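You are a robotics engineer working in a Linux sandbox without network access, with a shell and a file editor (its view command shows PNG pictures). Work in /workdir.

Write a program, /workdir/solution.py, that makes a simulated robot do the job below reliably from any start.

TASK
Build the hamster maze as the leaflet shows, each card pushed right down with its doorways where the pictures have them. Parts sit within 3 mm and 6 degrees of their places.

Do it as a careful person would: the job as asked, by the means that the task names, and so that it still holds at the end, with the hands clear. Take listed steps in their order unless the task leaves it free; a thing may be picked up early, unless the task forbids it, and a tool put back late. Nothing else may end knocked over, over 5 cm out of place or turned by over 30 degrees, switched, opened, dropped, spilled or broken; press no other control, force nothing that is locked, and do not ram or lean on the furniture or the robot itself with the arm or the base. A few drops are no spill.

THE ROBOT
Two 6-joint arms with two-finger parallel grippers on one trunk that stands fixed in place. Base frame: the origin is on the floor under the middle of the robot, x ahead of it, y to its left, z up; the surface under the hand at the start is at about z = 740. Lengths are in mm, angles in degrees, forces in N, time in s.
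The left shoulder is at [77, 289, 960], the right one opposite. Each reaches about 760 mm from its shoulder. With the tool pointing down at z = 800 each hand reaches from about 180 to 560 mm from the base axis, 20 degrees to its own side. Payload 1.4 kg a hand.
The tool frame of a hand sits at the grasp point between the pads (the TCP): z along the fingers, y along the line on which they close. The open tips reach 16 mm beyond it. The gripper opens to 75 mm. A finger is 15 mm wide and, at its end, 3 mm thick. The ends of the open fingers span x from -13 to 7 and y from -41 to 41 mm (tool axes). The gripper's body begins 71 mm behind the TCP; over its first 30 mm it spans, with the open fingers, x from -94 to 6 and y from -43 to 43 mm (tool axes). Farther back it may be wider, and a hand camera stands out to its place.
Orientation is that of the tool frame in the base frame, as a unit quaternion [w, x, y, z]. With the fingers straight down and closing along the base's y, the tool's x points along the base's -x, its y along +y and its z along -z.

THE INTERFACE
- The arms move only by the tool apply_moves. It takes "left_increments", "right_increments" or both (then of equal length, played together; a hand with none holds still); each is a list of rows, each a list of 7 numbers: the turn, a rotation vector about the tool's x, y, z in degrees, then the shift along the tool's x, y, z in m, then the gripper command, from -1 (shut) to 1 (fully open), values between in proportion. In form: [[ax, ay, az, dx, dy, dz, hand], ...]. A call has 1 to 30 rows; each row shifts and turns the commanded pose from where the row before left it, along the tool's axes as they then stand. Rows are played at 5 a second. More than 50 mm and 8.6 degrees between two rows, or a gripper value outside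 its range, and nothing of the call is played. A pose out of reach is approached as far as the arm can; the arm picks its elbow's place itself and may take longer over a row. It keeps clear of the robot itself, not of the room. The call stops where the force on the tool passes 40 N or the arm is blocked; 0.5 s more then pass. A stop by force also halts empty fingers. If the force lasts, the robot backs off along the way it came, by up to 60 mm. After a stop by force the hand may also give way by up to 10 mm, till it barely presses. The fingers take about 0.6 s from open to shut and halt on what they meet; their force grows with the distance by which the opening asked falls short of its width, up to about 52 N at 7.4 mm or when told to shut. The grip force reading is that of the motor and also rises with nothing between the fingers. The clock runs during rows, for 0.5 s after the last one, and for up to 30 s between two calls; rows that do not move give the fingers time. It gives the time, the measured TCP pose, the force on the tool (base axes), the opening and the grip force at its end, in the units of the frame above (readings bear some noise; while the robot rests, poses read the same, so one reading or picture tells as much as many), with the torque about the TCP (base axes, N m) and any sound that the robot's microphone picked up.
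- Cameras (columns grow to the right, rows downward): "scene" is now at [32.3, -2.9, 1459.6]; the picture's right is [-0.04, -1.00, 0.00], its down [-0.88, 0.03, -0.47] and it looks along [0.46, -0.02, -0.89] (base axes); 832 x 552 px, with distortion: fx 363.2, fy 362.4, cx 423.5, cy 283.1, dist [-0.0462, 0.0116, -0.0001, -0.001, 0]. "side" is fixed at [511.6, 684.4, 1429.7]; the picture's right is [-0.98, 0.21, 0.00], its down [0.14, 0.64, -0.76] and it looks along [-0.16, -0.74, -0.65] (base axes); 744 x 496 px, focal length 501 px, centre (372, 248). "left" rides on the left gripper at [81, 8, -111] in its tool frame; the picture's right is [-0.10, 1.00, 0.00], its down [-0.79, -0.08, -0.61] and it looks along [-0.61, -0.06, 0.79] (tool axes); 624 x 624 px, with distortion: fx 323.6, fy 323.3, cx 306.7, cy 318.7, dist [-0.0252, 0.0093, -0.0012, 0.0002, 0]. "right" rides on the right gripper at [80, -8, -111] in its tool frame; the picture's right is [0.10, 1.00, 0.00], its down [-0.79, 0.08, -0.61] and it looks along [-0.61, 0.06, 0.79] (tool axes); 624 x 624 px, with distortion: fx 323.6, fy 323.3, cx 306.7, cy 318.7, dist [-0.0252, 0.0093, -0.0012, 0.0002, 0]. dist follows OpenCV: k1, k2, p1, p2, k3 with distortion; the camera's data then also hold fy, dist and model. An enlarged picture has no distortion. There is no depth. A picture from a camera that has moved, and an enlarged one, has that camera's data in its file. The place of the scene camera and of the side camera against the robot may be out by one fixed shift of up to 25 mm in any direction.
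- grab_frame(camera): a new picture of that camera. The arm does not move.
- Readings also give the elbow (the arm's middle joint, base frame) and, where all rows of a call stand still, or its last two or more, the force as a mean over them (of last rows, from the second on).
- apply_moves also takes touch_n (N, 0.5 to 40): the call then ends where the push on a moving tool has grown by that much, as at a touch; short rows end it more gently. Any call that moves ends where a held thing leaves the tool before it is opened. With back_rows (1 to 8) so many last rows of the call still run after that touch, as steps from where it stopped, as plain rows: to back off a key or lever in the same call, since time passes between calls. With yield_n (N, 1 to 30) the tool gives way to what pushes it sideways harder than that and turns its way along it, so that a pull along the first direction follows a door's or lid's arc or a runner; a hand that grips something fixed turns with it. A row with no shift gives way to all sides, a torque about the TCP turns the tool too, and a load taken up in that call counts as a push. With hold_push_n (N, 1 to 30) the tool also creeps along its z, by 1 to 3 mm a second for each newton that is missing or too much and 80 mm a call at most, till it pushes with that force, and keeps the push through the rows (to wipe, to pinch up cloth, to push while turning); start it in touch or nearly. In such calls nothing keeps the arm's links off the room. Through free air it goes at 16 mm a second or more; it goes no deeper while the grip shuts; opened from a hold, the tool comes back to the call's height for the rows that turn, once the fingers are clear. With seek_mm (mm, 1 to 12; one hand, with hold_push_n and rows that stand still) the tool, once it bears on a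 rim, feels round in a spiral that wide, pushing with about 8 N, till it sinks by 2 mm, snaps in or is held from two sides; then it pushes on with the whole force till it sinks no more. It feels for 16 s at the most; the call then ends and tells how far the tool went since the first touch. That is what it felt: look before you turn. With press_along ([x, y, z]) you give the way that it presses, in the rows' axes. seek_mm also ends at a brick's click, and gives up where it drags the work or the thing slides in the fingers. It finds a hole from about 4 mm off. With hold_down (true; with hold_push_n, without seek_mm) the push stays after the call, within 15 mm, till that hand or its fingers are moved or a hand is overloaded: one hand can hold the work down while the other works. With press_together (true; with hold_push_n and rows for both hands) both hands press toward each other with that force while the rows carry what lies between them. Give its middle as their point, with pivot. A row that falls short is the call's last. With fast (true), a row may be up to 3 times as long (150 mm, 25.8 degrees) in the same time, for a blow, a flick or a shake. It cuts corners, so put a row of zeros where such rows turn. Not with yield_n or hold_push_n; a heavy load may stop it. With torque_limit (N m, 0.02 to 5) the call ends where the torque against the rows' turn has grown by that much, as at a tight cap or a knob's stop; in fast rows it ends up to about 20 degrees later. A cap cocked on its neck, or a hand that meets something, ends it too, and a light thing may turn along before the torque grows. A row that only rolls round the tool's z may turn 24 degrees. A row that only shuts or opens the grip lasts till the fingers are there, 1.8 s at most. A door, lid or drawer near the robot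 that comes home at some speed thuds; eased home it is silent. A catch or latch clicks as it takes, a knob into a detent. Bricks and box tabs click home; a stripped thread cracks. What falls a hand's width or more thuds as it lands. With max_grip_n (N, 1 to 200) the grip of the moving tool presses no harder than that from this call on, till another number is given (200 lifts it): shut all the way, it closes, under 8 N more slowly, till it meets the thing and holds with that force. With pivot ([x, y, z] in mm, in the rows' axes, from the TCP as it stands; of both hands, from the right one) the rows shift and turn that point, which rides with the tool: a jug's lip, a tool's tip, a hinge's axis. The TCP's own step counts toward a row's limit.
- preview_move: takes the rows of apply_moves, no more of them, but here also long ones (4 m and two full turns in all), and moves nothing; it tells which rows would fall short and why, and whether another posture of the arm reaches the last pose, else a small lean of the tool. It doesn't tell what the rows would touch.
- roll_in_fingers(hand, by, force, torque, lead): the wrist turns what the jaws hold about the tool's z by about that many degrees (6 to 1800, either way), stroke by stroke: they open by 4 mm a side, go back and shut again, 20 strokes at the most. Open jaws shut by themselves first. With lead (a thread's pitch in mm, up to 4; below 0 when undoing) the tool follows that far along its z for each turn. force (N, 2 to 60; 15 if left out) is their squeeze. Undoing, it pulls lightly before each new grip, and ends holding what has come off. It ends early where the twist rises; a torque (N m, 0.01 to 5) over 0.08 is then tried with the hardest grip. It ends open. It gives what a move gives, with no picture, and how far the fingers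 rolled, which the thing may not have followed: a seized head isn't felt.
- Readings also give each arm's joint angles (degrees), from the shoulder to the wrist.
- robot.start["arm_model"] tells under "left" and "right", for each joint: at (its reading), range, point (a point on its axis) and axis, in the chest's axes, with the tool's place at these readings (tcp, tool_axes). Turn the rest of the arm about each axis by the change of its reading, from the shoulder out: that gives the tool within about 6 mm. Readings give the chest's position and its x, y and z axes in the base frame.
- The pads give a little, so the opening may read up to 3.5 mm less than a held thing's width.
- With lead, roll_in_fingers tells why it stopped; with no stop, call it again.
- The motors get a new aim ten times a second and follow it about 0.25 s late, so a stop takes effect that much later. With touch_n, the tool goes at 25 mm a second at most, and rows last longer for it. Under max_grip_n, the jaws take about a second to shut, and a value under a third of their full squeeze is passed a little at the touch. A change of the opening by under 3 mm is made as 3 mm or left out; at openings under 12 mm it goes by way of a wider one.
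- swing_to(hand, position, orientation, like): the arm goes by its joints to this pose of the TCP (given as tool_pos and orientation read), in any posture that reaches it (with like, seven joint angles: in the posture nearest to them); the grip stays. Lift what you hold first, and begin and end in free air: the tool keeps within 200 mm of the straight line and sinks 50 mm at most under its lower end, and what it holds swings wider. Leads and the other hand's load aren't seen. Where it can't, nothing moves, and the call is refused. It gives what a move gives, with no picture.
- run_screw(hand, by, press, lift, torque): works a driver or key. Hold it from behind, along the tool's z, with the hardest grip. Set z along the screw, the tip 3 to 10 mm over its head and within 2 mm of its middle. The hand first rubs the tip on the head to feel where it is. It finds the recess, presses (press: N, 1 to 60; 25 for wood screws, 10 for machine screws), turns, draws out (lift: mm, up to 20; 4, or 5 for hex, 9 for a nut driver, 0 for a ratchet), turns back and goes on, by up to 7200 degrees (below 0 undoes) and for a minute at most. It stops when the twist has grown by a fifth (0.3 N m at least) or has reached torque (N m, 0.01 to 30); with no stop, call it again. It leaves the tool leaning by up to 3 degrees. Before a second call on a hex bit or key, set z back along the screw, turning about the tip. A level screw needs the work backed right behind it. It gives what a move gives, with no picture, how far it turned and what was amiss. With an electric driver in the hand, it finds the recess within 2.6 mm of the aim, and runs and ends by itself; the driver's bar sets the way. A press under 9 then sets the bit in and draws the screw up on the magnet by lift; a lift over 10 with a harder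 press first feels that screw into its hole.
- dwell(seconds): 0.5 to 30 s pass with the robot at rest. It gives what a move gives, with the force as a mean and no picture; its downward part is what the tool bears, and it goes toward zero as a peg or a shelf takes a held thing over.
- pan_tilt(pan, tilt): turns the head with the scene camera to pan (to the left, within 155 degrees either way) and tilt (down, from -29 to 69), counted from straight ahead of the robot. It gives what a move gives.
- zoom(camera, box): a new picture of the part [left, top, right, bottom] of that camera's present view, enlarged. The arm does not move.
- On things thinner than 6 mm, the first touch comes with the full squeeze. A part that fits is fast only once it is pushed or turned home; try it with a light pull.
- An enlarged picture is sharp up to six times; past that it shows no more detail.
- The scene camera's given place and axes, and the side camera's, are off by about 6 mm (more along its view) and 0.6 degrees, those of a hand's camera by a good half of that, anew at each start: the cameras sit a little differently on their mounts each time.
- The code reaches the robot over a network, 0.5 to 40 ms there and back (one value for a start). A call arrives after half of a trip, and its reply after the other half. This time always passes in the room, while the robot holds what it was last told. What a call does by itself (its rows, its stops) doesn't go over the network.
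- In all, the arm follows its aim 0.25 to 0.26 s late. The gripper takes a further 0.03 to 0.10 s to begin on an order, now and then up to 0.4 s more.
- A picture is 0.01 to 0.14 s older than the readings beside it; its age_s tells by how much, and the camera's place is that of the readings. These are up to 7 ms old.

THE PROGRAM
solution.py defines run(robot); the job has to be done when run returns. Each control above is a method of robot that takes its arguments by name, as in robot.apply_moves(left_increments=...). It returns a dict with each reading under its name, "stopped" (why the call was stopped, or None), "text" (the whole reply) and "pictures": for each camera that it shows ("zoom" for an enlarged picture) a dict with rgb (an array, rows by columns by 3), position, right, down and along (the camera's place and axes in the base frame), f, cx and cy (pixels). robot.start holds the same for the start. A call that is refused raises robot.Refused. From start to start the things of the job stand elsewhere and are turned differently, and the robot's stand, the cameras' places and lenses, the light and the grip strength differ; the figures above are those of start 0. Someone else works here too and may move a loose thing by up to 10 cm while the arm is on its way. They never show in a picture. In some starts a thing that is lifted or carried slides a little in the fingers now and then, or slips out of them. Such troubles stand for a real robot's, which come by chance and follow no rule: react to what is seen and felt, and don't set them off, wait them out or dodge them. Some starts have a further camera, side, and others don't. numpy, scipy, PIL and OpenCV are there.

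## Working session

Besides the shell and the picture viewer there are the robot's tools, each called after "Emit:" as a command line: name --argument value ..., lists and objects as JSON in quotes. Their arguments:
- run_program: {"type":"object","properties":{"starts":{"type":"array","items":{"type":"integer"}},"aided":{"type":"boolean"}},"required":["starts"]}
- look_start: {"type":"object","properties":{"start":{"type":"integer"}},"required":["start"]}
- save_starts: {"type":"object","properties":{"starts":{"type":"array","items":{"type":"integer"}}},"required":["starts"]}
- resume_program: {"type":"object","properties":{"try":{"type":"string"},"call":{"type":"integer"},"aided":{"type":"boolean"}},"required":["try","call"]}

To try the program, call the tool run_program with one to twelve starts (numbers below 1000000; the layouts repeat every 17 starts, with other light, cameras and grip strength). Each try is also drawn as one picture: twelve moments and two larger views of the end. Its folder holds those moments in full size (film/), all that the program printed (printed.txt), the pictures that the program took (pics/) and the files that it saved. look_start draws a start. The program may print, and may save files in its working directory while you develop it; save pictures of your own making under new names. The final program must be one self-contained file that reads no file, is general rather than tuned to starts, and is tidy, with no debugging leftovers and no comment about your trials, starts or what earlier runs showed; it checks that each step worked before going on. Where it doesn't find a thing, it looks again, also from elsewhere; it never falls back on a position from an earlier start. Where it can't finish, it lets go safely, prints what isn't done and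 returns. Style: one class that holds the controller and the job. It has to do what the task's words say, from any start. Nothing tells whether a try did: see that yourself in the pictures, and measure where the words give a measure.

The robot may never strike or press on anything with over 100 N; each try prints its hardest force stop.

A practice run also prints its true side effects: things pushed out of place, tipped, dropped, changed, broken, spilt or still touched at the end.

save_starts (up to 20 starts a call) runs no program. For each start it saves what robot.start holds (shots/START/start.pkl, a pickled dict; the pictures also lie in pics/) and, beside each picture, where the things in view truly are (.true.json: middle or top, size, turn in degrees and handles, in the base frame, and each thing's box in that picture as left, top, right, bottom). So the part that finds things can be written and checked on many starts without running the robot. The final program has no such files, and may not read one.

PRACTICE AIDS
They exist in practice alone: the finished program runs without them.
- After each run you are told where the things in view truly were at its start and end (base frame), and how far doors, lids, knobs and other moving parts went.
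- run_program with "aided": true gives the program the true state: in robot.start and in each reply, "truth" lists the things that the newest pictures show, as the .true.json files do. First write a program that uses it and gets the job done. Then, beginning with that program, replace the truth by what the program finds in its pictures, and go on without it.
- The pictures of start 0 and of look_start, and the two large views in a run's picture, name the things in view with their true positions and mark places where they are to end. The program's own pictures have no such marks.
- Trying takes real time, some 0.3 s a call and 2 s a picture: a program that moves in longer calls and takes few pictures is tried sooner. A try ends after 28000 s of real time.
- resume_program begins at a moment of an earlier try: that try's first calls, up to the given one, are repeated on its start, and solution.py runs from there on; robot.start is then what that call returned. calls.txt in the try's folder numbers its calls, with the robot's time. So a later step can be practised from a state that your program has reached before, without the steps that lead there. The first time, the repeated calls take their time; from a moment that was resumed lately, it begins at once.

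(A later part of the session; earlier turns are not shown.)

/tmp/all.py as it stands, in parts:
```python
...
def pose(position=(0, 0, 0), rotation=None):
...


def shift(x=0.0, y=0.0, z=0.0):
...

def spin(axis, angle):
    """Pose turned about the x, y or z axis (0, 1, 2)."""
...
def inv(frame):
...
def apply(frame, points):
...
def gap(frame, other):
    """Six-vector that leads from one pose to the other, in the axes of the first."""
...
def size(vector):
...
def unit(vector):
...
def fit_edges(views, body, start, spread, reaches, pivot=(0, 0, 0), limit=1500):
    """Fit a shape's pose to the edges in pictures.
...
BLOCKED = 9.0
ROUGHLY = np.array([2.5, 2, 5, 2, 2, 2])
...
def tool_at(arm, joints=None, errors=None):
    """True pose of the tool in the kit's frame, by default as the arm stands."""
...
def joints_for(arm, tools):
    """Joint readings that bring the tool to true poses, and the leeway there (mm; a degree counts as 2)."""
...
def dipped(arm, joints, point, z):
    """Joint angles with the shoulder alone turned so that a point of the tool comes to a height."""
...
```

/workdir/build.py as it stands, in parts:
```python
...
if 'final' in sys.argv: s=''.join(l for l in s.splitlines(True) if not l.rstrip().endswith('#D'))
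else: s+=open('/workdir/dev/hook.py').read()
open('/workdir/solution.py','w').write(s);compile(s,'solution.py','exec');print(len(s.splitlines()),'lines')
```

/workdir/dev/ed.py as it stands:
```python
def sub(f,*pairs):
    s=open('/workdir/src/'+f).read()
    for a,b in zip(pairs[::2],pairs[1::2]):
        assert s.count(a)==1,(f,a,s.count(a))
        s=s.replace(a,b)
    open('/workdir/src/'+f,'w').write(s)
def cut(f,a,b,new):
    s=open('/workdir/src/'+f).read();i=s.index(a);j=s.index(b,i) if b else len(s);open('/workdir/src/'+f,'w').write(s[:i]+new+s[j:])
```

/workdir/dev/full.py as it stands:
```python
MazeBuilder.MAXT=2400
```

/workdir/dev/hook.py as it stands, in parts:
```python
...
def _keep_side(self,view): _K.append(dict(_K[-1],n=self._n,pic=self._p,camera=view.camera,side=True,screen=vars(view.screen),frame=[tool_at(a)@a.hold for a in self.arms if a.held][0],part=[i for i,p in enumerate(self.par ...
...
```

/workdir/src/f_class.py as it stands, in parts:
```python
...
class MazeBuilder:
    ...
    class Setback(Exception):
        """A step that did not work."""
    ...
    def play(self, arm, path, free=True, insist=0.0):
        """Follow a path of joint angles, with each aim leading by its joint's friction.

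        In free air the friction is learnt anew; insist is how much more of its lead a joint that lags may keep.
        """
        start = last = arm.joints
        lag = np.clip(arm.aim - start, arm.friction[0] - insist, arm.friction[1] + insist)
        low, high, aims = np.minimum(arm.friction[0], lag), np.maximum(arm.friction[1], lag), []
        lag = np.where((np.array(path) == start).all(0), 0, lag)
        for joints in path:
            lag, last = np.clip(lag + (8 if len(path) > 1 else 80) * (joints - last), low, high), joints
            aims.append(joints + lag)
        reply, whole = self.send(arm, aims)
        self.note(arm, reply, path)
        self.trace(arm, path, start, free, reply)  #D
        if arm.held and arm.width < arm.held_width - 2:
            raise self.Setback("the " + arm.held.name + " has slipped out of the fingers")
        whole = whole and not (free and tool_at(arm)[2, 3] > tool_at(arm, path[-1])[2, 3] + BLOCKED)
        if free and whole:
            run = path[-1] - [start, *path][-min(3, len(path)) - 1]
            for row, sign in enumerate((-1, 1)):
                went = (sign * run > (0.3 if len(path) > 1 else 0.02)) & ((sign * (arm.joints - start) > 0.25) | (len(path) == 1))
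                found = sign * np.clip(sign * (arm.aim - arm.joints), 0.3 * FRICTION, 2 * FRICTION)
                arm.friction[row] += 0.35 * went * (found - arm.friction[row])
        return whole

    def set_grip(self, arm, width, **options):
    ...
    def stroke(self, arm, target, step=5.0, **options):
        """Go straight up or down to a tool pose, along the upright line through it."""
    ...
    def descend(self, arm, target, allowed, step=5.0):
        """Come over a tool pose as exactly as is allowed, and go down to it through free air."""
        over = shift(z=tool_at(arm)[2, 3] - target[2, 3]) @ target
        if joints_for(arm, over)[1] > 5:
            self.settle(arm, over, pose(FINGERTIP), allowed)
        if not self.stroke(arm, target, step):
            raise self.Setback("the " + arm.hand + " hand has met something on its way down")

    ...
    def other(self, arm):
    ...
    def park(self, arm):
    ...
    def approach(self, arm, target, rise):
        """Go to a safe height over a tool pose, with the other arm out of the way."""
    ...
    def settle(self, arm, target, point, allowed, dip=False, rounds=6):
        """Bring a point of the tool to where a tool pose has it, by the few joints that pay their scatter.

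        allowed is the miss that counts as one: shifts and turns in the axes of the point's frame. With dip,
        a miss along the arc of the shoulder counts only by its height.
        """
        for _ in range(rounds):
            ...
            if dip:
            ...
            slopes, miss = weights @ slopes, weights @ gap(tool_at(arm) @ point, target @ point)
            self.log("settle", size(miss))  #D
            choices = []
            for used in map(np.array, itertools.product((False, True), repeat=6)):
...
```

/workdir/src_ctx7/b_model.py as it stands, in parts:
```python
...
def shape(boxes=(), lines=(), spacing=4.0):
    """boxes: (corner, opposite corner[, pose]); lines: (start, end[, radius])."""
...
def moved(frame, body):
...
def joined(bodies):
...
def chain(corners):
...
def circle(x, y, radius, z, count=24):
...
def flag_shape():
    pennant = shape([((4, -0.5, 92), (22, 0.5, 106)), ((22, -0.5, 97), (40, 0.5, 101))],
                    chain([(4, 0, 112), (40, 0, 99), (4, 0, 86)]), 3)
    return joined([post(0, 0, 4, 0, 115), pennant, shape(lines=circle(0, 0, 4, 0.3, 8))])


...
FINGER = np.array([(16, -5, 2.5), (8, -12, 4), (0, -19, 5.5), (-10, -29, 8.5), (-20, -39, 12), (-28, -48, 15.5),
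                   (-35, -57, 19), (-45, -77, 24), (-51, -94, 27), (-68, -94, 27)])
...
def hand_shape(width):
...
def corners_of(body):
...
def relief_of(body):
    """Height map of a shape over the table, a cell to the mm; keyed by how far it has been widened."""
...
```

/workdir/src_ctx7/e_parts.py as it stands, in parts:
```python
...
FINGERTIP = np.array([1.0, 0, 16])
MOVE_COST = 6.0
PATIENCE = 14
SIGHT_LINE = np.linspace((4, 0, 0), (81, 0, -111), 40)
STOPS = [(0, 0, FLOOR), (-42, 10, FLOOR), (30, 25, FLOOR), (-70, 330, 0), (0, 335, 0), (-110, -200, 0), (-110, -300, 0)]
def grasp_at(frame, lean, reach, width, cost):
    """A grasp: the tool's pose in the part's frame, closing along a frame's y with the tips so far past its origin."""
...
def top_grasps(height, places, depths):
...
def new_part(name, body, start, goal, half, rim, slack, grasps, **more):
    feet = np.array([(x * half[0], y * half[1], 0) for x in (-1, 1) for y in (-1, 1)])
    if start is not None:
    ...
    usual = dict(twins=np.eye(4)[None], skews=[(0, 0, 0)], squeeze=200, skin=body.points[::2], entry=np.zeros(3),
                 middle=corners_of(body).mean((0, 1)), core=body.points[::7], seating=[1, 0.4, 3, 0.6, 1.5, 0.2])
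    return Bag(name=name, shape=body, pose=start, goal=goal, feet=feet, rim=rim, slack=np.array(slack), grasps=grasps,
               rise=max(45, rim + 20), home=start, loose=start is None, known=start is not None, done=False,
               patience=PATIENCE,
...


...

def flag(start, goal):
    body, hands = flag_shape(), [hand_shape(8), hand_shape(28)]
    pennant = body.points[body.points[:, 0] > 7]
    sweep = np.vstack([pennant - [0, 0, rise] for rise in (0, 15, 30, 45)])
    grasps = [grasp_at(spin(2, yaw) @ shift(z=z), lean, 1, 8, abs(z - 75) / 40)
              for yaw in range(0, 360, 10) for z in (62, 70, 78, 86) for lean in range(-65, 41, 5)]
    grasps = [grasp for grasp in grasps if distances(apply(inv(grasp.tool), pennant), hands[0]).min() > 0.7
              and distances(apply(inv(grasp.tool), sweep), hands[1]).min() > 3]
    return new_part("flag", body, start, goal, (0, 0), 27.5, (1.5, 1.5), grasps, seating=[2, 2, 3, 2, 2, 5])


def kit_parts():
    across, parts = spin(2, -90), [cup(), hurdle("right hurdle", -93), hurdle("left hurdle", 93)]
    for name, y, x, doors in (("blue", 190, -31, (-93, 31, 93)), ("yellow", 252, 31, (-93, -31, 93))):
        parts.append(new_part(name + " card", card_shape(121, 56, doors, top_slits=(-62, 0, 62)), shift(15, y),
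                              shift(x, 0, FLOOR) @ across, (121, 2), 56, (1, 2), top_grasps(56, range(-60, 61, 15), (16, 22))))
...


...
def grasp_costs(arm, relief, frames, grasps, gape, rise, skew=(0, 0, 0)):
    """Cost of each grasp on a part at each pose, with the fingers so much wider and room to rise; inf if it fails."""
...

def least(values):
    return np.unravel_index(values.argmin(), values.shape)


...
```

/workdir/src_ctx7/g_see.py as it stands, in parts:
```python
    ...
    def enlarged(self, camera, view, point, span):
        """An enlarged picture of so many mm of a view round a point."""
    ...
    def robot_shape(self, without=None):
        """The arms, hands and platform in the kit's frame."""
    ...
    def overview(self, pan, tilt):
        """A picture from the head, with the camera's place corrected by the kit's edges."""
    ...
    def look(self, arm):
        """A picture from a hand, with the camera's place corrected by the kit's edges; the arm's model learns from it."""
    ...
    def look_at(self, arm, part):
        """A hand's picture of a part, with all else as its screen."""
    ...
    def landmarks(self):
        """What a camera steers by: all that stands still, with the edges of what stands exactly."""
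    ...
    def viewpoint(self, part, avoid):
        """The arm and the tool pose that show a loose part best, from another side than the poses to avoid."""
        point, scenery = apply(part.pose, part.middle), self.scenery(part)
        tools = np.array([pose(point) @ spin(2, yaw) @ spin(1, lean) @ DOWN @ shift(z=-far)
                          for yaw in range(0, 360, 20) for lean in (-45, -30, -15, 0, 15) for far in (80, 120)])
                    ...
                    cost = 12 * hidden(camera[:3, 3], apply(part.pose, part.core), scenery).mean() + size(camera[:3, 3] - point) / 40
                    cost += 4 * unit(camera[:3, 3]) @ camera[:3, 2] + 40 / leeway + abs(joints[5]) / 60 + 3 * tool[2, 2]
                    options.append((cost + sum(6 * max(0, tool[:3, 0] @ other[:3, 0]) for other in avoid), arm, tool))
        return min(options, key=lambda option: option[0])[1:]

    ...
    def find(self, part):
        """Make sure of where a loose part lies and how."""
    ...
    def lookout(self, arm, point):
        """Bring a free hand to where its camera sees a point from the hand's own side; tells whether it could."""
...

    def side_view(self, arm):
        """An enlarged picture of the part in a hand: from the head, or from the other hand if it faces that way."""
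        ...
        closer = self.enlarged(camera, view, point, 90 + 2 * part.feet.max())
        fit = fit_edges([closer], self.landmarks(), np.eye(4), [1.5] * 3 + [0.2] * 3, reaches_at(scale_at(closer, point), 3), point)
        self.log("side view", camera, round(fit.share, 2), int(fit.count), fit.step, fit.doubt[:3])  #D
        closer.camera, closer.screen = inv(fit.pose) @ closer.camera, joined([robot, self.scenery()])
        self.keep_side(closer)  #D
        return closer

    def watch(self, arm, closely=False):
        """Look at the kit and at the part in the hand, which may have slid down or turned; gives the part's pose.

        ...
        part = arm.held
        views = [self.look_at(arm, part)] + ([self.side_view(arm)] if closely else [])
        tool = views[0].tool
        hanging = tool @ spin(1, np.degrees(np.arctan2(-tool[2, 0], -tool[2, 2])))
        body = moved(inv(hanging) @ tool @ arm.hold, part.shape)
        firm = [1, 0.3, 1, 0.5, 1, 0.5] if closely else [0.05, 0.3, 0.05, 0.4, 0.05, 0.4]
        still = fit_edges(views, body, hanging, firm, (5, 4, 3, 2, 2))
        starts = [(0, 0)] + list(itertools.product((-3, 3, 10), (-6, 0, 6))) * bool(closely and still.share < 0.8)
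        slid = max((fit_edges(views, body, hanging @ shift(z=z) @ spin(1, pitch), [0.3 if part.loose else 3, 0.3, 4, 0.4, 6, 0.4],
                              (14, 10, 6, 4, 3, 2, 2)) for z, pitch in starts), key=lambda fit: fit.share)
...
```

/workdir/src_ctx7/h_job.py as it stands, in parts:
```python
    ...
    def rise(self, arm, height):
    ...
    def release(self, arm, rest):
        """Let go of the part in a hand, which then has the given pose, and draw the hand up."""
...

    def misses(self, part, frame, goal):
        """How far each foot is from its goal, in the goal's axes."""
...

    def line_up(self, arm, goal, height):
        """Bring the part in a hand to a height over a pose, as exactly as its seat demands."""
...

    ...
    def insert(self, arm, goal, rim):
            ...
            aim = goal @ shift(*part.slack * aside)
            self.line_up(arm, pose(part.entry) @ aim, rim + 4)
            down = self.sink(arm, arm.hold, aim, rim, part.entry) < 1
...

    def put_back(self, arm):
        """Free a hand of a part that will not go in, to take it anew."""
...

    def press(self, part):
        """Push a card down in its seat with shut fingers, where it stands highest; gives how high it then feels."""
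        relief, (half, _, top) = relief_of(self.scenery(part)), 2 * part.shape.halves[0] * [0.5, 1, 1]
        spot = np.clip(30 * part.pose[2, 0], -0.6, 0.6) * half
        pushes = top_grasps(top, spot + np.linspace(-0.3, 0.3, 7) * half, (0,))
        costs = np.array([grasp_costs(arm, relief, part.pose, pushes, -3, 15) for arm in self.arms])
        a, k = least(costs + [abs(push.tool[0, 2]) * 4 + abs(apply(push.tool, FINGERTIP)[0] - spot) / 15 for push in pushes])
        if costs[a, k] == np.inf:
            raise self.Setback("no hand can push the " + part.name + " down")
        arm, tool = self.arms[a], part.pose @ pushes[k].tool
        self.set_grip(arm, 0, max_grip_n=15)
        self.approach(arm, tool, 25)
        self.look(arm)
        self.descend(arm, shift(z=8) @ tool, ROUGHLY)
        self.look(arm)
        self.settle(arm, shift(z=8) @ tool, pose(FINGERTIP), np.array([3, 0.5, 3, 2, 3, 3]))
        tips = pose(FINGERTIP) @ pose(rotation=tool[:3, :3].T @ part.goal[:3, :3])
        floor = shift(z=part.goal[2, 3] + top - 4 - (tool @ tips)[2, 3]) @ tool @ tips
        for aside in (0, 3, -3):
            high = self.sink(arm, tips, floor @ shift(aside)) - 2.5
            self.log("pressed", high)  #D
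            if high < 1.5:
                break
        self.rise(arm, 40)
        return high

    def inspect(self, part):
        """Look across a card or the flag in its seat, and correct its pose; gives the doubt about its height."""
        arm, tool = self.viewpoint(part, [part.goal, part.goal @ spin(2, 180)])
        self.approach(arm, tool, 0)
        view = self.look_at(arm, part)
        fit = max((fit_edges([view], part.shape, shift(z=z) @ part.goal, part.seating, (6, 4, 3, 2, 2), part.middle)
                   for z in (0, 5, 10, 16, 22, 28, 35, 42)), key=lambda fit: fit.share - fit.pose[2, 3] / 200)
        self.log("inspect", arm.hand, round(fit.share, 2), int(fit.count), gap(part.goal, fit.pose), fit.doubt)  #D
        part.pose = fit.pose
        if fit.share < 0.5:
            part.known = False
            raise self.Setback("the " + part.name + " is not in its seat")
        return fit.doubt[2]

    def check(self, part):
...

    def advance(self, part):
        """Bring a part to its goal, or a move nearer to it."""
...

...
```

```bash
cd /workdir; python3 - <<'E'
exec(open('/workdir/dev/ed.py').read())
sub('f_class.py','''        whole = whole and not (free and tool_at(arm)[2, 3] > tool_at(arm, path[-1])[2, 3] + BLOCKED)
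''','''        whole = whole and not (free and len(path) > 1 and tool_at(arm)[2, 3] > tool_at(arm, path[-1])[2, 3] + BLOCKED)
''','''        if not self.stroke(arm, target, step):
''','''        if not any(self.stroke(arm, target, step) for _ in range(2)):
''','''            self.log("settle", size(miss))  #D
''','')
cut('e_parts.py','def flag(','def kit_parts','''def flag(start, goal):
    """The flag turns freely on its pole, so it is taken only where the fingers keep well clear of its pennant."""
    pennant = np.array([(x, 0, z) for x in range(4, 40) for z in range(86, 113, 2) if abs(z - 99) <= (40 - x) * 13 / 36])
    grasps = []
    for yaw, z, lean in itertools.product(range(-60, 61, 5), (66, 70, 78), range(-60, 1, 5)):
        grasp = grasp_at(spin(2, yaw) @ shift(z=z), lean, 1, 8, abs(z - 70) / 20)
        x, y, along = apply(inv(grasp.tool), pennant).T
        back = np.interp(along, FINGER[::-1, 0], FINGER[::-1, 1]) + 0.7
        clear = np.maximum(0.75 * (back - x), along - 15)[np.abs(y) > 2.8].min(initial=5)
        grasp.cost += 1.5 * max(0, 5 - clear)
        grasps += [grasp] * bool(clear > 2.5)
    return new_part("flag", flag_shape(), start, goal, (0, 0), 27.5, (1.5, 1.5), grasps, seating=[1, 1, 3, 2, 2, 8], swivel=6)


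''')
sub('e_parts.py','''middle=corners_of(body).mean((0, 1)), core=body.points[::7], seating=[1, 0.4, 3, 0.6, 1.5, 0.2])''',
'''middle=corners_of(body).mean((0, 1)), core=body.points[body.points[:, 2] > top - 25][::3],
                 seating=[1, 0.4, 3, 0.6, 1.5, 0.2], swivel=0.5)''',
'''    feet = np.array([(x * half[0]''','''    top = corners_of(body)[..., 2].max()
    feet = np.array([(x * half[0]''','rise=max(45, rim + 20), home=start,','top=top, rise=max(45, rim + 20), home=start,',
'PATIENCE = 14\n','TIP_CORNERS = np.array([(6.0, 0, 15), (-4, 0, 15)])\nHOVER = 6.0\nPATIENCE = 14\n')
sub('b_model.py','shape(lines=circle(0, 0, 4, 0.3, 8))','shape(lines=circle(0, 0, 4, 0.3, 8) + circle(0, 0, 4, 115, 8))','chain([(4, 0, 112), (40, 0, 99), (4, 0, 86)]), 3)','chain([(4, 0, 112), (40, 0, 99), (4, 0, 86)]), 1.5)',
'pennant = shape([((4, -0.5, 92), (22, 0.5, 106)), ((22, -0.5, 97), (40, 0.5, 101))],','pennant = shape([((4, -0.5, 93), (20, 0.5, 105)), ((20, -0.5, 98), (36, 0.5, 100))],')
sub('g_see.py','''        """The arm and the tool pose that show a loose part best, from another side than the poses to avoid."""
        point, scenery = apply(part.pose, part.middle), self.scenery(part)
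''','''        """The arm and the tool pose that show a part best, from another side than the poses to avoid.

        A part in its seat is seen from low down, which tells its height.
        """
        point, scenery = apply(part.pose, part.middle if part.loose else (0, 0, part.top)), self.scenery(part)
''','''+ abs(joints[5]) / 60 + 3 * tool[2, 2]
''','''+ abs(joints[5]) / 60 + 3 * tool[2, 2]
                    cost += 0 if part.loose else 8 * unit(camera[:3, 3] - point)[2]
''')
cut('g_see.py','    def side_view','        fit = fit_edges([closer], self.landmarks()','''    def side_view(self, part, frame, helper=None):
        """An enlarged picture of a part at a pose: from the head, or from a free hand if the part faces that way."""
        point = apply(frame, part.middle)
        if helper and not part.loose and abs(frame[1, 1]) > 0.7 and self.lookout(helper, point):
            camera, view, robot = helper.hand, self.look(helper), self.robot_shape(helper)
            robot = joined([robot, moved(view.tool, hand_shape(helper.width))])
        else:
            camera, view, robot = "scene", self.overview(3, 58), self.robot_shape()
        closer = self.enlarged(camera, view, point, 90 + 2 * part.feet.max())
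''')
sub('g_see.py','joined([robot, self.scenery()])\n        self.keep_side(closer)','joined([robot, self.scenery(part)])\n        self.keep_side(closer, part, frame)',
'([self.side_view(arm)] if closely else [])','([self.side_view(part, tool_at(arm) @ arm.hold, self.other(arm))] if closely else [])',
'''        hanging = tool @ spin(1, np.degrees(np.arctan2(-tool[2, 0], -tool[2, 2])))
''','''        hanging = tool @ pose(FINGERTIP * (not part.loose)) @ spin(1, np.degrees(np.arctan2(-tool[2, 0], -tool[2, 2])))
''','firm = [1, 0.3, 1, 0.5, 1, 0.5] if closely','firm = [1, 0.3, 1, 0.5, 1, part.swivel] if closely',
'[0.3 if part.loose else 3, 0.3, 4, 0.4, 6, 0.4],','[0.3 if part.loose else 3, 0.3, 4, 0.4, 6, firm[5]],')
s=open('/workdir/dev/hook.py').read()
import re
s=re.sub(r"def _keep_side.*\n","def _keep_side(self,view,part,frame): _K.append(dict(_K[-1],n=self._n,pic=self._p,camera=view.camera,side=True,screen=vars(view.screen),frame=frame,part=[i for i,p in enumerate(self.parts) if p is part][0]))\n",s)
open('/workdir/dev/hook.py','w').write(s)
cut('h_job.py','    def line_up','    def put_back','''    def line_up(self, arm, hold, goal, rim, slack, feet):
        """Bring what has a pose in the tool's frame over a goal's rim, onto the arc on which the shoulder alone lets it in.

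        The other joints then stay as they are, and add no scatter.
        """
        def hover():
            entering = joints_for(arm, shift(z=rim - 1) @ goal @ inv(hold()))[0]
            return tool_at(arm, dipped(arm, entering, hold(), goal[2, 3] + rim + HOVER))

        allowed = np.array([*slack * 0.45, 3.5, 1, 0.7, np.degrees(0.45 * slack[1] / max(20, feet[:, 0].max()))])
        self.descend(arm, shift(z=2) @ hover(), ROUGHLY, 3)
        for _ in range(3):
            self.watch(arm) if arm.held else self.look(arm)
            miss = misses(feet, tool_at(arm, dipped(arm, arm.joints, hold(), goal[2, 3] + rim - 1)) @ hold(), goal)
            self.log("hover", miss[[0, 3]].ravel(), (tool_at(arm) @ hold())[2, 3] - goal[2, 3] - rim)  #D
            if (np.abs(miss[:, :2]) < 0.65 * slack).all():
                break
            self.settle(arm, hover(), hold(), allowed, dip=True)

    def sink(self, arm, hold, goal, rim, entry=np.zeros(3)):
        """Bring what has a pose in the tool's frame down to a goal, in short steps; gives the height at which it stops."""
        def way(z):
            return pose(entry * np.interp(z - rim, [-25, -8, -3], [0, -1.2, 1])) @ shift(z=z) @ goal @ inv(hold)

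        height, stalls = (tool_at(arm) @ hold)[2, 3] - goal[2, 3], 0
        while stalls < 2 and height > 0.5:
            if height > rim - 1.5:
                low = min(height - 3, max(height - 8, rim - 3.5))
                path = list(np.linspace(arm.joints, dipped(arm, arm.joints, hold, goal[2, 3] + low), 3)[1:])
            else:
                path = joints_for(arm, np.array([way(z) for z in np.linspace(height, max(height - 6.5, -4), 5)[1:]]))[0]
            self.play(arm, path, free=False, insist=0.6)
            before, height = height, (tool_at(arm) @ hold)[2, 3] - goal[2, 3]
            stalls = stalls + (0.7 if height > rim + 1.5 else 1) if before - height < 1.5 else 0
            self.log("down", gap(goal, tool_at(arm) @ hold))  #D
        return height

    def insert(self, arm, goal, rim):
        """Put the part in a hand into a seat and let go of it; tells whether it went in."""
        part = arm.held
        self.approach(arm, goal @ inv(arm.hold), max(45, rim + 20))
        self.watch(arm, closely=True)
        for aside in ((0, 0), (0, 0), (0, 0), (1, 0), (-1, 0), (0, 0.5), (0, -0.5)):
            aim = goal @ shift(*part.slack * aside)
            self.line_up(arm, lambda: arm.hold, pose(part.entry) @ aim, rim, part.slack, part.feet)
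            down = self.sink(arm, arm.hold, aim, rim, part.entry) < 1
            if down or misses(part.feet, self.watch(arm, closely=True), goal)[:, 2].max() < 0.8 * rim - 1:
                self.log("IN", part.name, down)  #D
                self.release(arm, goal)
                return True
            self.log("CAUGHT", misses(part.feet, tool_at(arm) @ arm.hold, goal)[[0, 3]].ravel())  #D
            self.stroke(arm, shift(z=rim + 12) @ goal @ inv(arm.hold), 4, free=False)
        return False

''')
cut('h_job.py','    def misses','    def line_up','')
sub('e_parts.py','def least(values)','''def misses(feet, frame, goal):
    """How far a part's feet are at a pose from where a goal has them, in the goal's axes."""
    return apply(inv(goal) @ frame, feet) - feet


def least(values)''')
cut('h_job.py','    def press','    def advance','''    def press(self, part):
        """Push a card down in its seat with shut fingers, where it stands highest; gives how high it then feels."""
        relief, half = relief_of(self.scenery(part)), part.feet.max()
        spot = np.clip(30 * part.pose[2, 0], -0.6, 0.6) * half
        pushes = top_grasps(part.top + 3, spot + np.linspace(-0.3, 0.3, 7) * half, (0,))
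        costs = np.array([grasp_costs(arm, relief, part.pose, pushes, -3, 15) for arm in self.arms])
        a, k = least(costs + [abs(push.tool[0, 2]) * 4 + abs(apply(push.tool, FINGERTIP)[0] - spot) / 15 for push in pushes])
        if costs[a, k] == np.inf:
            raise self.Setback("no hand can push the " + part.name + " down")
        arm, tool = self.arms[a], part.pose @ pushes[k].tool
        tips = pose(min(TIP_CORNERS, key=lambda corner: apply(tool, corner)[2]), tool[:3, :3].T @ part.goal[:3, :3])
        along = apply(inv(part.goal) @ tool, tips[:3, 3])[0]
        below = part.goal @ shift(along, 0, part.top - 4)
        rim = max(4, apply(inv(below) @ part.pose, (along, 0, part.top))[2])
        self.set_grip(arm, 0, max_grip_n=15)
        self.approach(arm, tool, 25)
        self.look(arm)
        self.line_up(arm, lambda: tips, below, rim + 1, np.array([6, 1.4]), np.zeros((4, 3)))
        high = self.sink(arm, tips, below, rim - 1) - 4
        self.log("pressed", high)  #D
        self.rise(arm, 40)
        return high

    def inspect(self, part):
        """Look across a card or the flag in its seat, and correct its pose; gives the doubt about its height."""
        views = []
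        if part.feet.max() < 30:
            for arm in self.arms:
                self.park(arm)
            views.append(self.side_view(part, part.goal))
        arm, tool = self.viewpoint(part, [part.goal, part.goal @ spin(2, 180)])
        if arm:
            self.approach(arm, tool, 0)
            views.append(self.look_at(arm, part))
        starts = [shift(z=z) @ part.goal for z in (0, 5, 10, 16, 22, 28, 35, 42)]
        starts += [part.goal @ spin(2, angle) for angle in (-45, -30, -15, 15, 30, 45) if part.swivel > 1]
        fit = max((fit_edges(views, part.shape, start, part.seating, (8, 6, 4, 3, 2, 2)) for start in starts),
                  key=lambda fit: fit.share - fit.pose[2, 3] / 200)
        self.log("inspect", arm.hand, round(fit.share, 2), int(fit.count), gap(part.goal, fit.pose), fit.doubt)  #D
        part.pose = fit.pose
        if fit.share < 0.5:
            part.known = False
            raise self.Setback("the " + part.name + " is not in its seat")
        return fit.doubt[2]

    def check(self, part):
        """Look at a part that has been let go in its seat, and push a card down that stands high."""
        def height():
            return misses(part.feet, part.pose, part.goal)[:, 2].max()

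        if part.loose:
            part.known = False
            self.find(part)
            miss = min(np.abs(misses(part.feet, part.pose @ twin, part.goal)).max() for twin in part.twins)
            part.done = miss < 2.8 and part.pose[2, 2] > 0.995
            self.log("placed", part.done, miss)  #D
            return
        doubt = self.inspect(part)
        if part.swivel > 1:
            part.done = height() < 2.5 and size(gap(part.goal, part.pose)[3:]) < 5
        else:
            part.done = height() + doubt < 2
            for _ in range(3):
                if not part.done:
                    felt = self.press(part)
                    doubt = self.inspect(part)
                    part.done = felt < 2 and height() < 1.5 + 2 * doubt or height() + doubt < 2
        self.log("placed", part.done)  #D
        part.pose = part.goal if part.done else part.pose

''')
E
grep -n "self.misses" src/*.py; python3 dev/mk.py dev/full.py; python3 - <<'E'
exec(open('/workdir/dev/lib.py').read())
t=time.time();P=kit_parts();print(time.time()-t,len(P[-1].grasps),[p.top for p in P])
E
```

```text
1837 lines
0.9619584083557129 287 [np.float64(22.0), np.float64(18.0), np.float64(18.0), np.float64(56.0), np.float64(56.0), np.float64(56.0), np.float64(56.0), np.float64(56.0), np.float64(76.0), np.float64(76.0), np.float64(115.0)]
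```

```bash
cd /workdir; python3 - <<'E'
exec(open('/workdir/dev/ed.py').read())
s=open('/workdir/src/h_job.py').read().replace('hold()','arm.hold');open('/workdir/src/h_job.py','w').write(s)
sub('h_job.py','def line_up(self, arm, hold, goal, rim, slack, feet):','def line_up(self, arm, goal, rim, slack, feet):',
'"""Bring what has a pose in the tool\'s frame over a goal\'s rim, onto the arc on which the shoulder alone lets it in.','"""Bring what a hand holds over a goal\'s rim, onto the arc on which the shoulder alone lets it in.',
'self.line_up(arm, lambda: arm.hold, pose','self.line_up(arm, pose','self.line_up(arm, lambda: tips, below','self.line_up(arm, below',
'''    def sink(self, arm, hold, goal, rim, entry=np.zeros(3)):
        """Bring what has a pose in the tool's frame down to a goal, in short steps; gives the height at which it stops."""
''','''    def sink(self, arm, goal, rim, entry=np.zeros(3), insist=0.6):
        """Bring what a hand holds down to a goal, in short steps; gives the height at which it stops."""
        hold = arm.hold

''','free=False, insist=0.6)','free=False, insist=insist)','self.sink(arm, arm.hold, aim,','self.sink(arm, aim,',
'''        tips = pose(min(TIP''','''        arm.hold = pose(min(TIP''','apply(inv(part.goal) @ tool, tips[:3, 3])[0]','apply(inv(part.goal) @ tool, arm.hold[:3, 3])[0]',
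'''        high = self.sink(arm, tips, below, rim - 1) - 4
        self.log("pressed", high)  #D
''','''        high = self.sink(arm, below, rim - 1) - 4
        self.log("pressed", high)  #D
        for aside in (3, -3, 0):
            if high > 1.5:
                high = self.sink(arm, below @ shift(aside), 99 * 0 + high + 7, insist=2) - 4
                self.log("pressed", high)  #D
''')
sub('h_job.py','99 * 0 + high + 7','np.inf','np.interp(z - rim, [-25, -8, -3], [0, -1.2, 1])','np.interp(z - rim, [-25, -8, -3], [0, -1.2, 1])')
E
python3 dev/mk.py dev/full.py
```

```text
1843 lines
```

Emit:
run_program --starts '[36,40]' --aided true

```text
start 36: the program ran to its end; ended at 952 s after 605 calls; force stops 0; side effects: none; picture: runs/028_start36/film.png
truly, at the start (base frame, mm): striped hurdle middle [315.0, 241.0, 762.0], turned 17.0 degrees; striped hurdle middle [541.0, 393.0, 766.0], turned -129.0 degrees; purple treat cup middle [481.0, 395.0, 768.0], turned 69.0 degrees; blue maze card middle [488.0, 200.0, 785.0], turned 0.0 degrees; yellow maze card middle [488.0, 262.0, 785.0], turned 0.0 degrees; pink maze card middle [508.0, -222.0, 785.0], turned 0.0 degrees; white maze card middle [508.0, -274.0, 785.0], turned 0.0 degrees; orange maze card middle [508.0, -170.0, 785.0], turned 0.0 degrees; green start gate middle [548.0, -335.0, 795.0], turned -90.0 degrees; red goal gate middle [473.0, -335.0, 795.0], turned -90.0 degrees; black maze flag middle [573.0, 337.0, 814.0], turned -90.0 degrees; maze base middle [473.0, 10.0, 788.0], turned -90.0 degrees; hamster maze kit board middle [473.0, 10.0, 758.0], turned -90.0 degrees
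truly, at the end (base frame, mm): striped hurdle middle [473.0, -83.0, 772.0], turned -90.0 degrees; striped hurdle middle [473.0, 103.0, 772.0], turned 89.0 degrees; purple treat cup middle [535.0, -84.0, 774.0], turned 72.0 degrees; blue maze card middle [441.0, 10.0, 791.0], turned -90.0 degrees; yellow maze card middle [503.0, 10.0, 791.0], turned -90.0 degrees; pink maze card middle [473.0, 72.0, 791.0], turned 0.0 degrees; white maze card middle [473.0, 10.0, 791.0], turned 0.0 degrees; orange maze card middle [472.0, -52.0, 791.0], turned 0.0 degrees; green start gate middle [375.0, 103.0, 801.0], turned -90.0 degrees; red goal gate middle [572.0, -84.0, 801.0], turned -90.0 degrees; black maze flag middle [578.0, -40.0, 820.0], turned -91.0 degrees
real 1317 cpu 134 {'apply_moves': 885, 'grab_frame': 101, 'pan_tilt': 25, 'dwell': 20, 'zoom': 36, 'swing_to': 122}

start 40: the program ran to its end; ended at 903 s after 604 calls; force stops 0; side effects: none; picture: runs/028_start40/film.png
truly, at the start (base frame, mm): striped hurdle middle [455.0, 425.0, 766.0], turned -56.0 degrees; striped hurdle middle [492.0, 491.0, 766.0], turned 157.0 degrees; purple treat cup middle [300.0, 469.0, 755.0], turned 88.0 degrees; blue maze card middle [488.0, 300.0, 785.0], turned 0.0 degrees; yellow maze card middle [488.0, 362.0, 785.0], turned 0.0 degrees; pink maze card middle [508.0, -122.0, 785.0], turned 0.0 degrees; white maze card middle [508.0, -174.0, 785.0], turned 0.0 degrees; orange maze card middle [508.0, -70.0, 785.0], turned 0.0 degrees; green start gate middle [548.0, -235.0, 795.0], turned -90.0 degrees; red goal gate middle [473.0, -235.0, 795.0], turned -90.0 degrees; black maze flag middle [573.0, 437.0, 814.0], turned -90.0 degrees
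truly, at the end (base frame, mm): striped hurdle middle [472.0, 18.0, 772.0], turned -90.0 degrees; striped hurdle middle [472.0, 203.0, 772.0], turned 90.0 degrees; purple treat cup middle [535.0, 17.0, 774.0], turned -149.0 degrees; blue maze card middle [442.0, 110.0, 791.0], turned -90.0 degrees; yellow maze card middle [504.0, 110.0, 791.0], turned -90.0 degrees; pink maze card middle [473.0, 172.0, 791.0], turned 0.0 degrees; white maze card middle [472.0, 110.0, 791.0], turned 0.0 degrees; orange maze card middle [473.0, 48.0, 791.0], turned 0.0 degrees; green start gate middle [375.0, 203.0, 801.0], turned -90.0 degrees; red goal gate middle [571.0, 16.0, 801.0], turned -90.0 degrees; black maze flag middle [577.0, 60.0, 820.0], turned -91.0 degrees
real 1265 cpu 108 {'apply_moves': 871, 'grab_frame': 108, 'pan_tilt': 16, 'dwell': 14, 'zoom': 35, 'swing_to': 118}
```

```bash
cd /workdir; cat > Q <<'E'
#!/bin/bash
# one line per move
./L $1 | awk '$2=="PICK"{printf "\n%s %s %s %s",$1,$3,$4,($4=="left"||$4=="right")?$5:$5" "$6} $2=="CAUGHT"{printf " C@%s",$1} $2=="IN"{printf " IN%s",($NF=="True")?"":"(high)"} $2=="set"{printf " set"} $2=="pressed"{printf " p%s",$3} $2=="placed"{printf " %s %s",$3,$4} $2=="SETBACK"||$1=="STOPPED"||$1=="SOUND"||$2=="SHORT"||$2=="REFUSED"{printf "\n   !! %s\n",substr($0,1,150)} /SLID/{printf " SLID@%s",$1} END{print ""}'
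E
chmod +x Q; ./Q 36; ./Q 40;  ./L 36 | grep "inspect\|at grasp" | cut -c1-130 | tail -12
```

```text
23 purple cup left 10.3 IN True 0.94
71 right hurdle left 14.6 set
105 right hurdle right 3.5 IN True 0.65
174 left hurdle left 4.9 IN
   !!  216 SHORT left None ["left hand out of reach, approached as far as the arm can: row 1 (row 1: the arm can't take that pose from this posture; short b
 True 0.79
219 blue card left 2.0 SLID@237 IN True 
257 yellow card left 4.1 C@299 IN True 
326 pink card right 4.8 IN True 
365 white card right 2.7 IN True 
415 orange card right 1.9 IN True 
454 green gate right 5.0 IN True 
497 red gate right 8.0 IN True 
549 flag left 11.4 SLID@570 SLID@583 C@583 IN True 

25 purple cup left 13.0 set
60 purple cup left 8.3 SLID@76 set
91 purple cup left 8.3 SLID@112 IN True 1.49
136 right hurdle left 3.9 IN True 0.37
191 left hurdle left 6.0 IN True 0.46
233 blue card left 1.6 SLID@252 IN True 
277 yellow card left 2.0 IN True 
326 pink card left 7.7 C@360 IN True 
378 white card right 8.1 IN True 
413 orange card right 4.4 SLID@432 IN True 
454 green gate right 10.7 IN True 
500 red gate right 10.3 IN True 
555 flag left 15.2 SLID@580 IN True 
 336 at grasp [-0.61 0.18 0.68 0. -0.26 0.05]
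 365 inspect left 0.9 102 [0.39 0.04 0.12 -0.15 0.09 0.01] [0.23 0.36 0.25 0.52 0.13 0.2]
 374 at grasp [-0.13 0.28 0.2 0.04 0.09 -0.05]
 415 inspect right 0.9 128 [-0.25 0.02 0.3 0.21 0.05 0.01] [0.18 0.35 0.27 0.55 0.13 0.19]
 424 at grasp [0.68 -0.19 0.05 0.1 0.44 0.09]
 454 inspect right 0.95 105 [-0.18 0.01 0.18 0.17 0.14 0.] [0.25 0.37 0.27 0.54 0.15 0.2]
 464 at grasp [0.33 0.05 1.12 -0.06 0.57 0.36]
 497 inspect left 0.93 101 [0.33 0.33 -0.02 0.13 0.11 -0.01] [0.35 0.15 0.19 0.1 0.31 0.17]
 509 at grasp [0.21 -0.34 -0.16 -0.1 0.18 0.07]
 549 inspect right 0.75 58 [0.47 0.07 -0.19 -0.18 0.13 0.01] [0.42 0.36 0.28 0.31 0.35 0.19]
 560 at grasp [-0.09 -0.03 0.09 -0.3 -0.57 -0.6]
 604 inspect right 0.77 161 [0.89 -0.28 -0.45 -0.93 0.28 0.03] [0.21 0.87 0.27 0.48 0.14 0.55]
```

View /workdir/runs/028_start36/film.png

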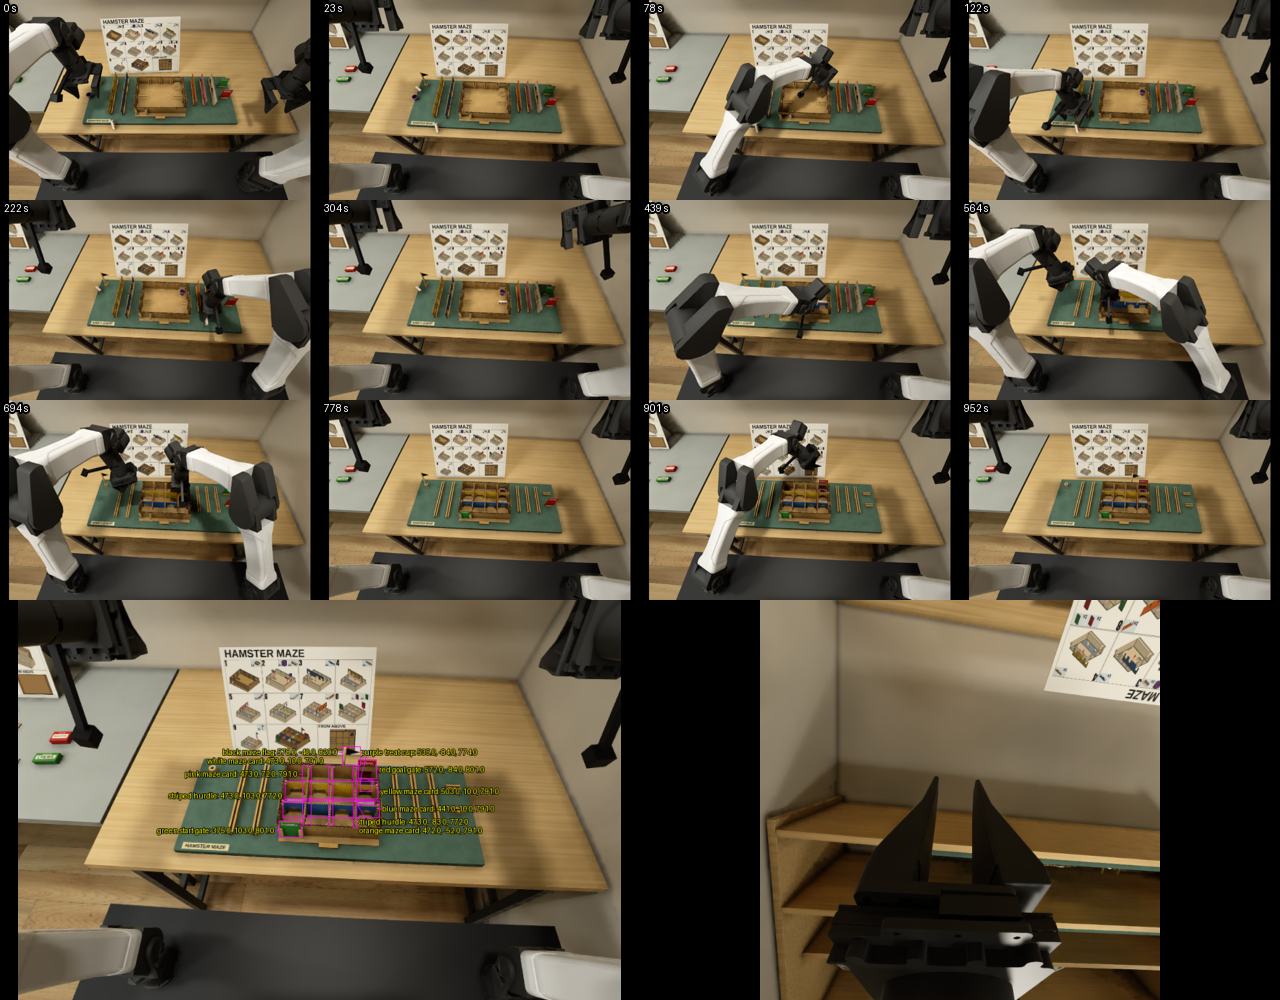

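Emit:
run_program --starts '[37,39,41,42]' --aided true

```text
start 37: the program ran to its end; ended at 254 s after 132 calls; force stops 0; side effects: none; picture: runs/029_start37/film.png
truly, at the start (base frame, mm): striped hurdle middle [283.0, 306.0, 766.0], turned -61.0 degrees; striped hurdle middle [413.0, 229.0, 766.0], turned -27.0 degrees; purple treat cup middle [374.0, 418.0, 751.0], turned 50.0 degrees; blue maze card middle [438.0, 200.0, 785.0], turned 0.0 degrees; yellow maze card middle [438.0, 262.0, 785.0], turned 0.0 degrees; pink maze card middle [458.0, -222.0, 785.0], turned 0.0 degrees; white maze card middle [458.0, -274.0, 785.0], turned 0.0 degrees; orange maze card middle [458.0, -170.0, 785.0], turned 0.0 degrees; green start gate middle [498.0, -335.0, 795.0], turned -90.0 degrees; red goal gate middle [423.0, -335.0, 795.0], turned -90.0 degrees; black maze flag middle [523.0, 337.0, 814.0], turned -90.0 degrees; maze base middle [423.0, 10.0, 788.0], turned -90.0 degrees; hamster maze kit board middle [423.0, 10.0, 758.0], turned -90.0 degrees
truly, at the end (base frame, mm): striped hurdle middle [283.0, 306.0, 766.0], turned -61.0 degrees; striped hurdle middle [413.0, 229.0, 766.0], turned -27.0 degrees; purple treat cup middle [484.0, -82.0, 774.0], turned -173.0 degrees; blue maze card middle [438.0, 200.0, 785.0], turned 0.0 degrees; yellow maze card middle [438.0, 262.0, 785.0], turned 0.0 degrees; pink maze card middle [458.0, -222.0, 785.0], turned 0.0 degrees; white maze card middle [458.0, -274.0, 785.0], turned 0.0 degrees; orange maze card middle [458.0, -170.0, 785.0], turned 0.0 degrees; green start gate middle [498.0, -335.0, 795.0], turned -90.0 degrees; red goal gate middle [423.0, -335.0, 795.0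], turned -90.0 degrees; black maze flag middle [523.0, 337.0, 814.0], turned -90.0 degrees; maze base middle [423.0, 10.0, 788.0], turned -90.0 degrees; hamster maze kit board middle [423.0, 10.0, 758.0], turned -90.0 degrees; hamster maze leaflet middle [737.0, -42.0, 873.0], turned -94.0 degrees
ABORT too many setbacks
real 327 cpu 80 {'apply_moves': 181, 'grab_frame': 27, 'pan_tilt': 3, 'dwell': 3, 'zoom': 15, 'swing_to': 13}

start 39: the program ran to its end; ended at 1062 s after 661 calls; force stops 0; side effects: none; picture: runs/029_start39/film.png
truly, at the start (base frame, mm): striped hurdle middle [635.0, 414.0, 746.0], turned 89.0 degrees; striped hurdle middle [426.0, 378.0, 766.0], turned -172.0 degrees; purple treat cup middle [561.0, 470.0, 751.0], turned -175.0 degrees; blue maze card middle [488.0, 250.0, 785.0], turned 0.0 degrees; yellow maze card middle [488.0, 312.0, 785.0], turned 0.0 degrees; pink maze card middle [508.0, -172.0, 785.0], turned 0.0 degrees; white maze card middle [508.0, -224.0, 785.0], turned 0.0 degrees; orange maze card middle [508.0, -120.0, 785.0], turned 0.0 degrees; green start gate middle [548.0, -285.0, 795.0], turned -90.0 degrees; red goal gate middle [473.0, -285.0, 795.0], turned -90.0 degrees; black maze flag middle [573.0, 387.0, 814.0], turned -90.0 degrees; maze base middle [473.0, 60.0, 788.0], turned -90.0 degrees; hamster maze kit board middle [473.0, 60.0, 758.0], turned -90.0 degrees
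truly, at the end (base frame, mm): striped hurdle middle [473.0, 153.0, 772.0], turned -90.0 degrees; striped hurdle middle [473.0, -32.0, 772.0], turned 90.0 degrees; purple treat cup middle [536.0, -33.0, 774.0], turned -153.0 degrees; blue maze card middle [443.0, 60.0, 791.0], turned -90.0 degrees; yellow maze card middle [505.0, 60.0, 791.0], turned -90.0 degrees; pink maze card middle [473.0, 122.0, 791.0], turned 0.0 degrees; white maze card middle [474.0, 61.0, 791.0], turned 0.0 degrees; orange maze card middle [474.0, -1.0, 791.0], turned 0.0 degrees; green start gate middle [375.0, 153.0, 801.0], turned -90.0 degrees; red goal gate middle [572.0, -33.0, 801.0], turned -90.0 degrees; black maze flag middle [579.0, 11.0, 820.0], turned -90.0 degrees
real 1424 cpu 177 {'apply_moves': 907, 'grab_frame': 130, 'pan_tilt': 28, 'dwell': 21, 'zoom': 51, 'swing_to': 107}

start 41: the program ran to its end; ended at 999 s after 601 calls; force stops 0; side effects: none; picture: runs/029_start41/film.png
truly, at the start (base frame, mm): striped hurdle middle [331.0, 346.0, 766.0], turned -107.0 degrees; striped hurdle middle [259.0, 38.0, 746.0], turned 104.0 degrees; purple treat cup middle [457.0, 429.0, 755.0], turned -5.0 degrees; blue maze card middle [438.0, 200.0, 785.0], turned 0.0 degrees; yellow maze card middle [438.0, 262.0, 785.0], turned 0.0 degrees; pink maze card middle [458.0, -222.0, 785.0], turned 0.0 degrees; white maze card middle [458.0, -274.0, 785.0], turned 0.0 degrees; orange maze card middle [458.0, -170.0, 785.0], turned 0.0 degrees; green start gate middle [498.0, -335.0, 795.0], turned -90.0 degrees; red goal gate middle [423.0, -335.0, 795.0], turned -90.0 degrees; black maze flag middle [523.0, 337.0, 814.0], turned -90.0 degrees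; maze base middle [423.0, 10.0, 788.0], turned -90.0 degrees; hamster maze kit board middle [423.0, 10.0, 758.0], turned -90.0 degrees
truly, at the end (base frame, mm): striped hurdle middle [422.0, 104.0, 772.0], turned 90.0 degrees; striped hurdle middle [423.0, -83.0, 772.0], turned 90.0 degrees; purple treat cup middle [485.0, -84.0, 774.0], turned 177.0 degrees; blue maze card middle [392.0, 10.0, 791.0], turned -90.0 degrees; yellow maze card middle [454.0, 10.0, 791.0], turned -90.0 degrees; pink maze card middle [423.0, 72.0, 791.0], turned 0.0 degrees; white maze card middle [424.0, 10.0, 791.0], turned 0.0 degrees; orange maze card middle [423.0, -52.0, 791.0], turned 0.0 degrees; green start gate middle [325.0, 103.0, 801.0], turned -90.0 degrees; red goal gate middle [522.0, -82.0, 801.0], turned -90.0 degrees; black maze flag middle [528.0, -39.0, 820.0], turned -91.0 degrees
real 1407 cpu 168 {'apply_moves': 945, 'grab_frame': 113, 'pan_tilt': 32, 'dwell': 20, 'zoom': 40, 'swing_to': 88}

start 42: the program ran to its end; ended at 69 s after 49 calls; force stops 0; side effects: none; picture: runs/029_start42/film.png
truly, at the start (base frame, mm): striped hurdle middle [391.0, 406.0, 766.0], turned -110.0 degrees; striped hurdle middle [205.0, 143.0, 746.0], turned 64.0 degrees; purple treat cup middle [206.0, 304.0, 755.0], turned -91.0 degrees; blue maze card middle [388.0, 250.0, 785.0], turned 0.0 degrees; yellow maze card middle [388.0, 312.0, 785.0], turned 0.0 degrees; pink maze card middle [408.0, -172.0, 785.0], turned 0.0 degrees; white maze card middle [408.0, -224.0, 785.0], turned 0.0 degrees; orange maze card middle [408.0, -120.0, 785.0], turned 0.0 degrees; green start gate middle [448.0, -285.0, 795.0], turned -90.0 degrees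; red goal gate middle [373.0, -285.0, 795.0], turned -90.0 degrees; black maze flag middle [473.0, 387.0, 814.0], turned -90.0 degrees; maze base middle [373.0, 60.0, 788.0], turned -90.0 degrees; hamster maze kit board middle [373.0, 60.0, 758.0], turned -90.0 degrees
truly, at the end (base frame, mm): striped hurdle middle [391.0, 406.0, 766.0], turned -110.0 degrees; striped hurdle middle [205.0, 143.0, 746.0], turned 64.0 degrees; purple treat cup middle [206.0, 304.0, 755.0], turned -91.0 degrees; blue maze card middle [388.0, 250.0, 785.0], turned 0.0 degrees; yellow maze card middle [388.0, 312.0, 785.0], turned 0.0 degrees; pink maze card middle [408.0, -172.0, 785.0], turned 0.0 degrees; white maze card middle [408.0, -224.0, 785.0], turned 0.0 degrees; orange maze card middle [408.0, -120.0, 785.0], turned 0.0 degrees; green start gate middle [448.0, -285.0, 795.0], turned -90.0 degrees; red goal gate middle [373.0, -285.0, 795.0], turned -90.0 degrees; black maze flag middle [473.0, 387.0, 814.0], turned -90.0 degrees; maze base middle [373.0, 60.0, 788.0], turned -90.0 degrees; hamster maze kit board middle [373.0, 60.0, 758.0], turned -90.0 degrees
ABORT too many setbacks
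real 75 cpu 17 {'apply_moves': 33, 'grab_frame': 8, 'pan_tilt': 1, 'dwell': 1, 'zoom': 3, 'swing_to': 5}
```

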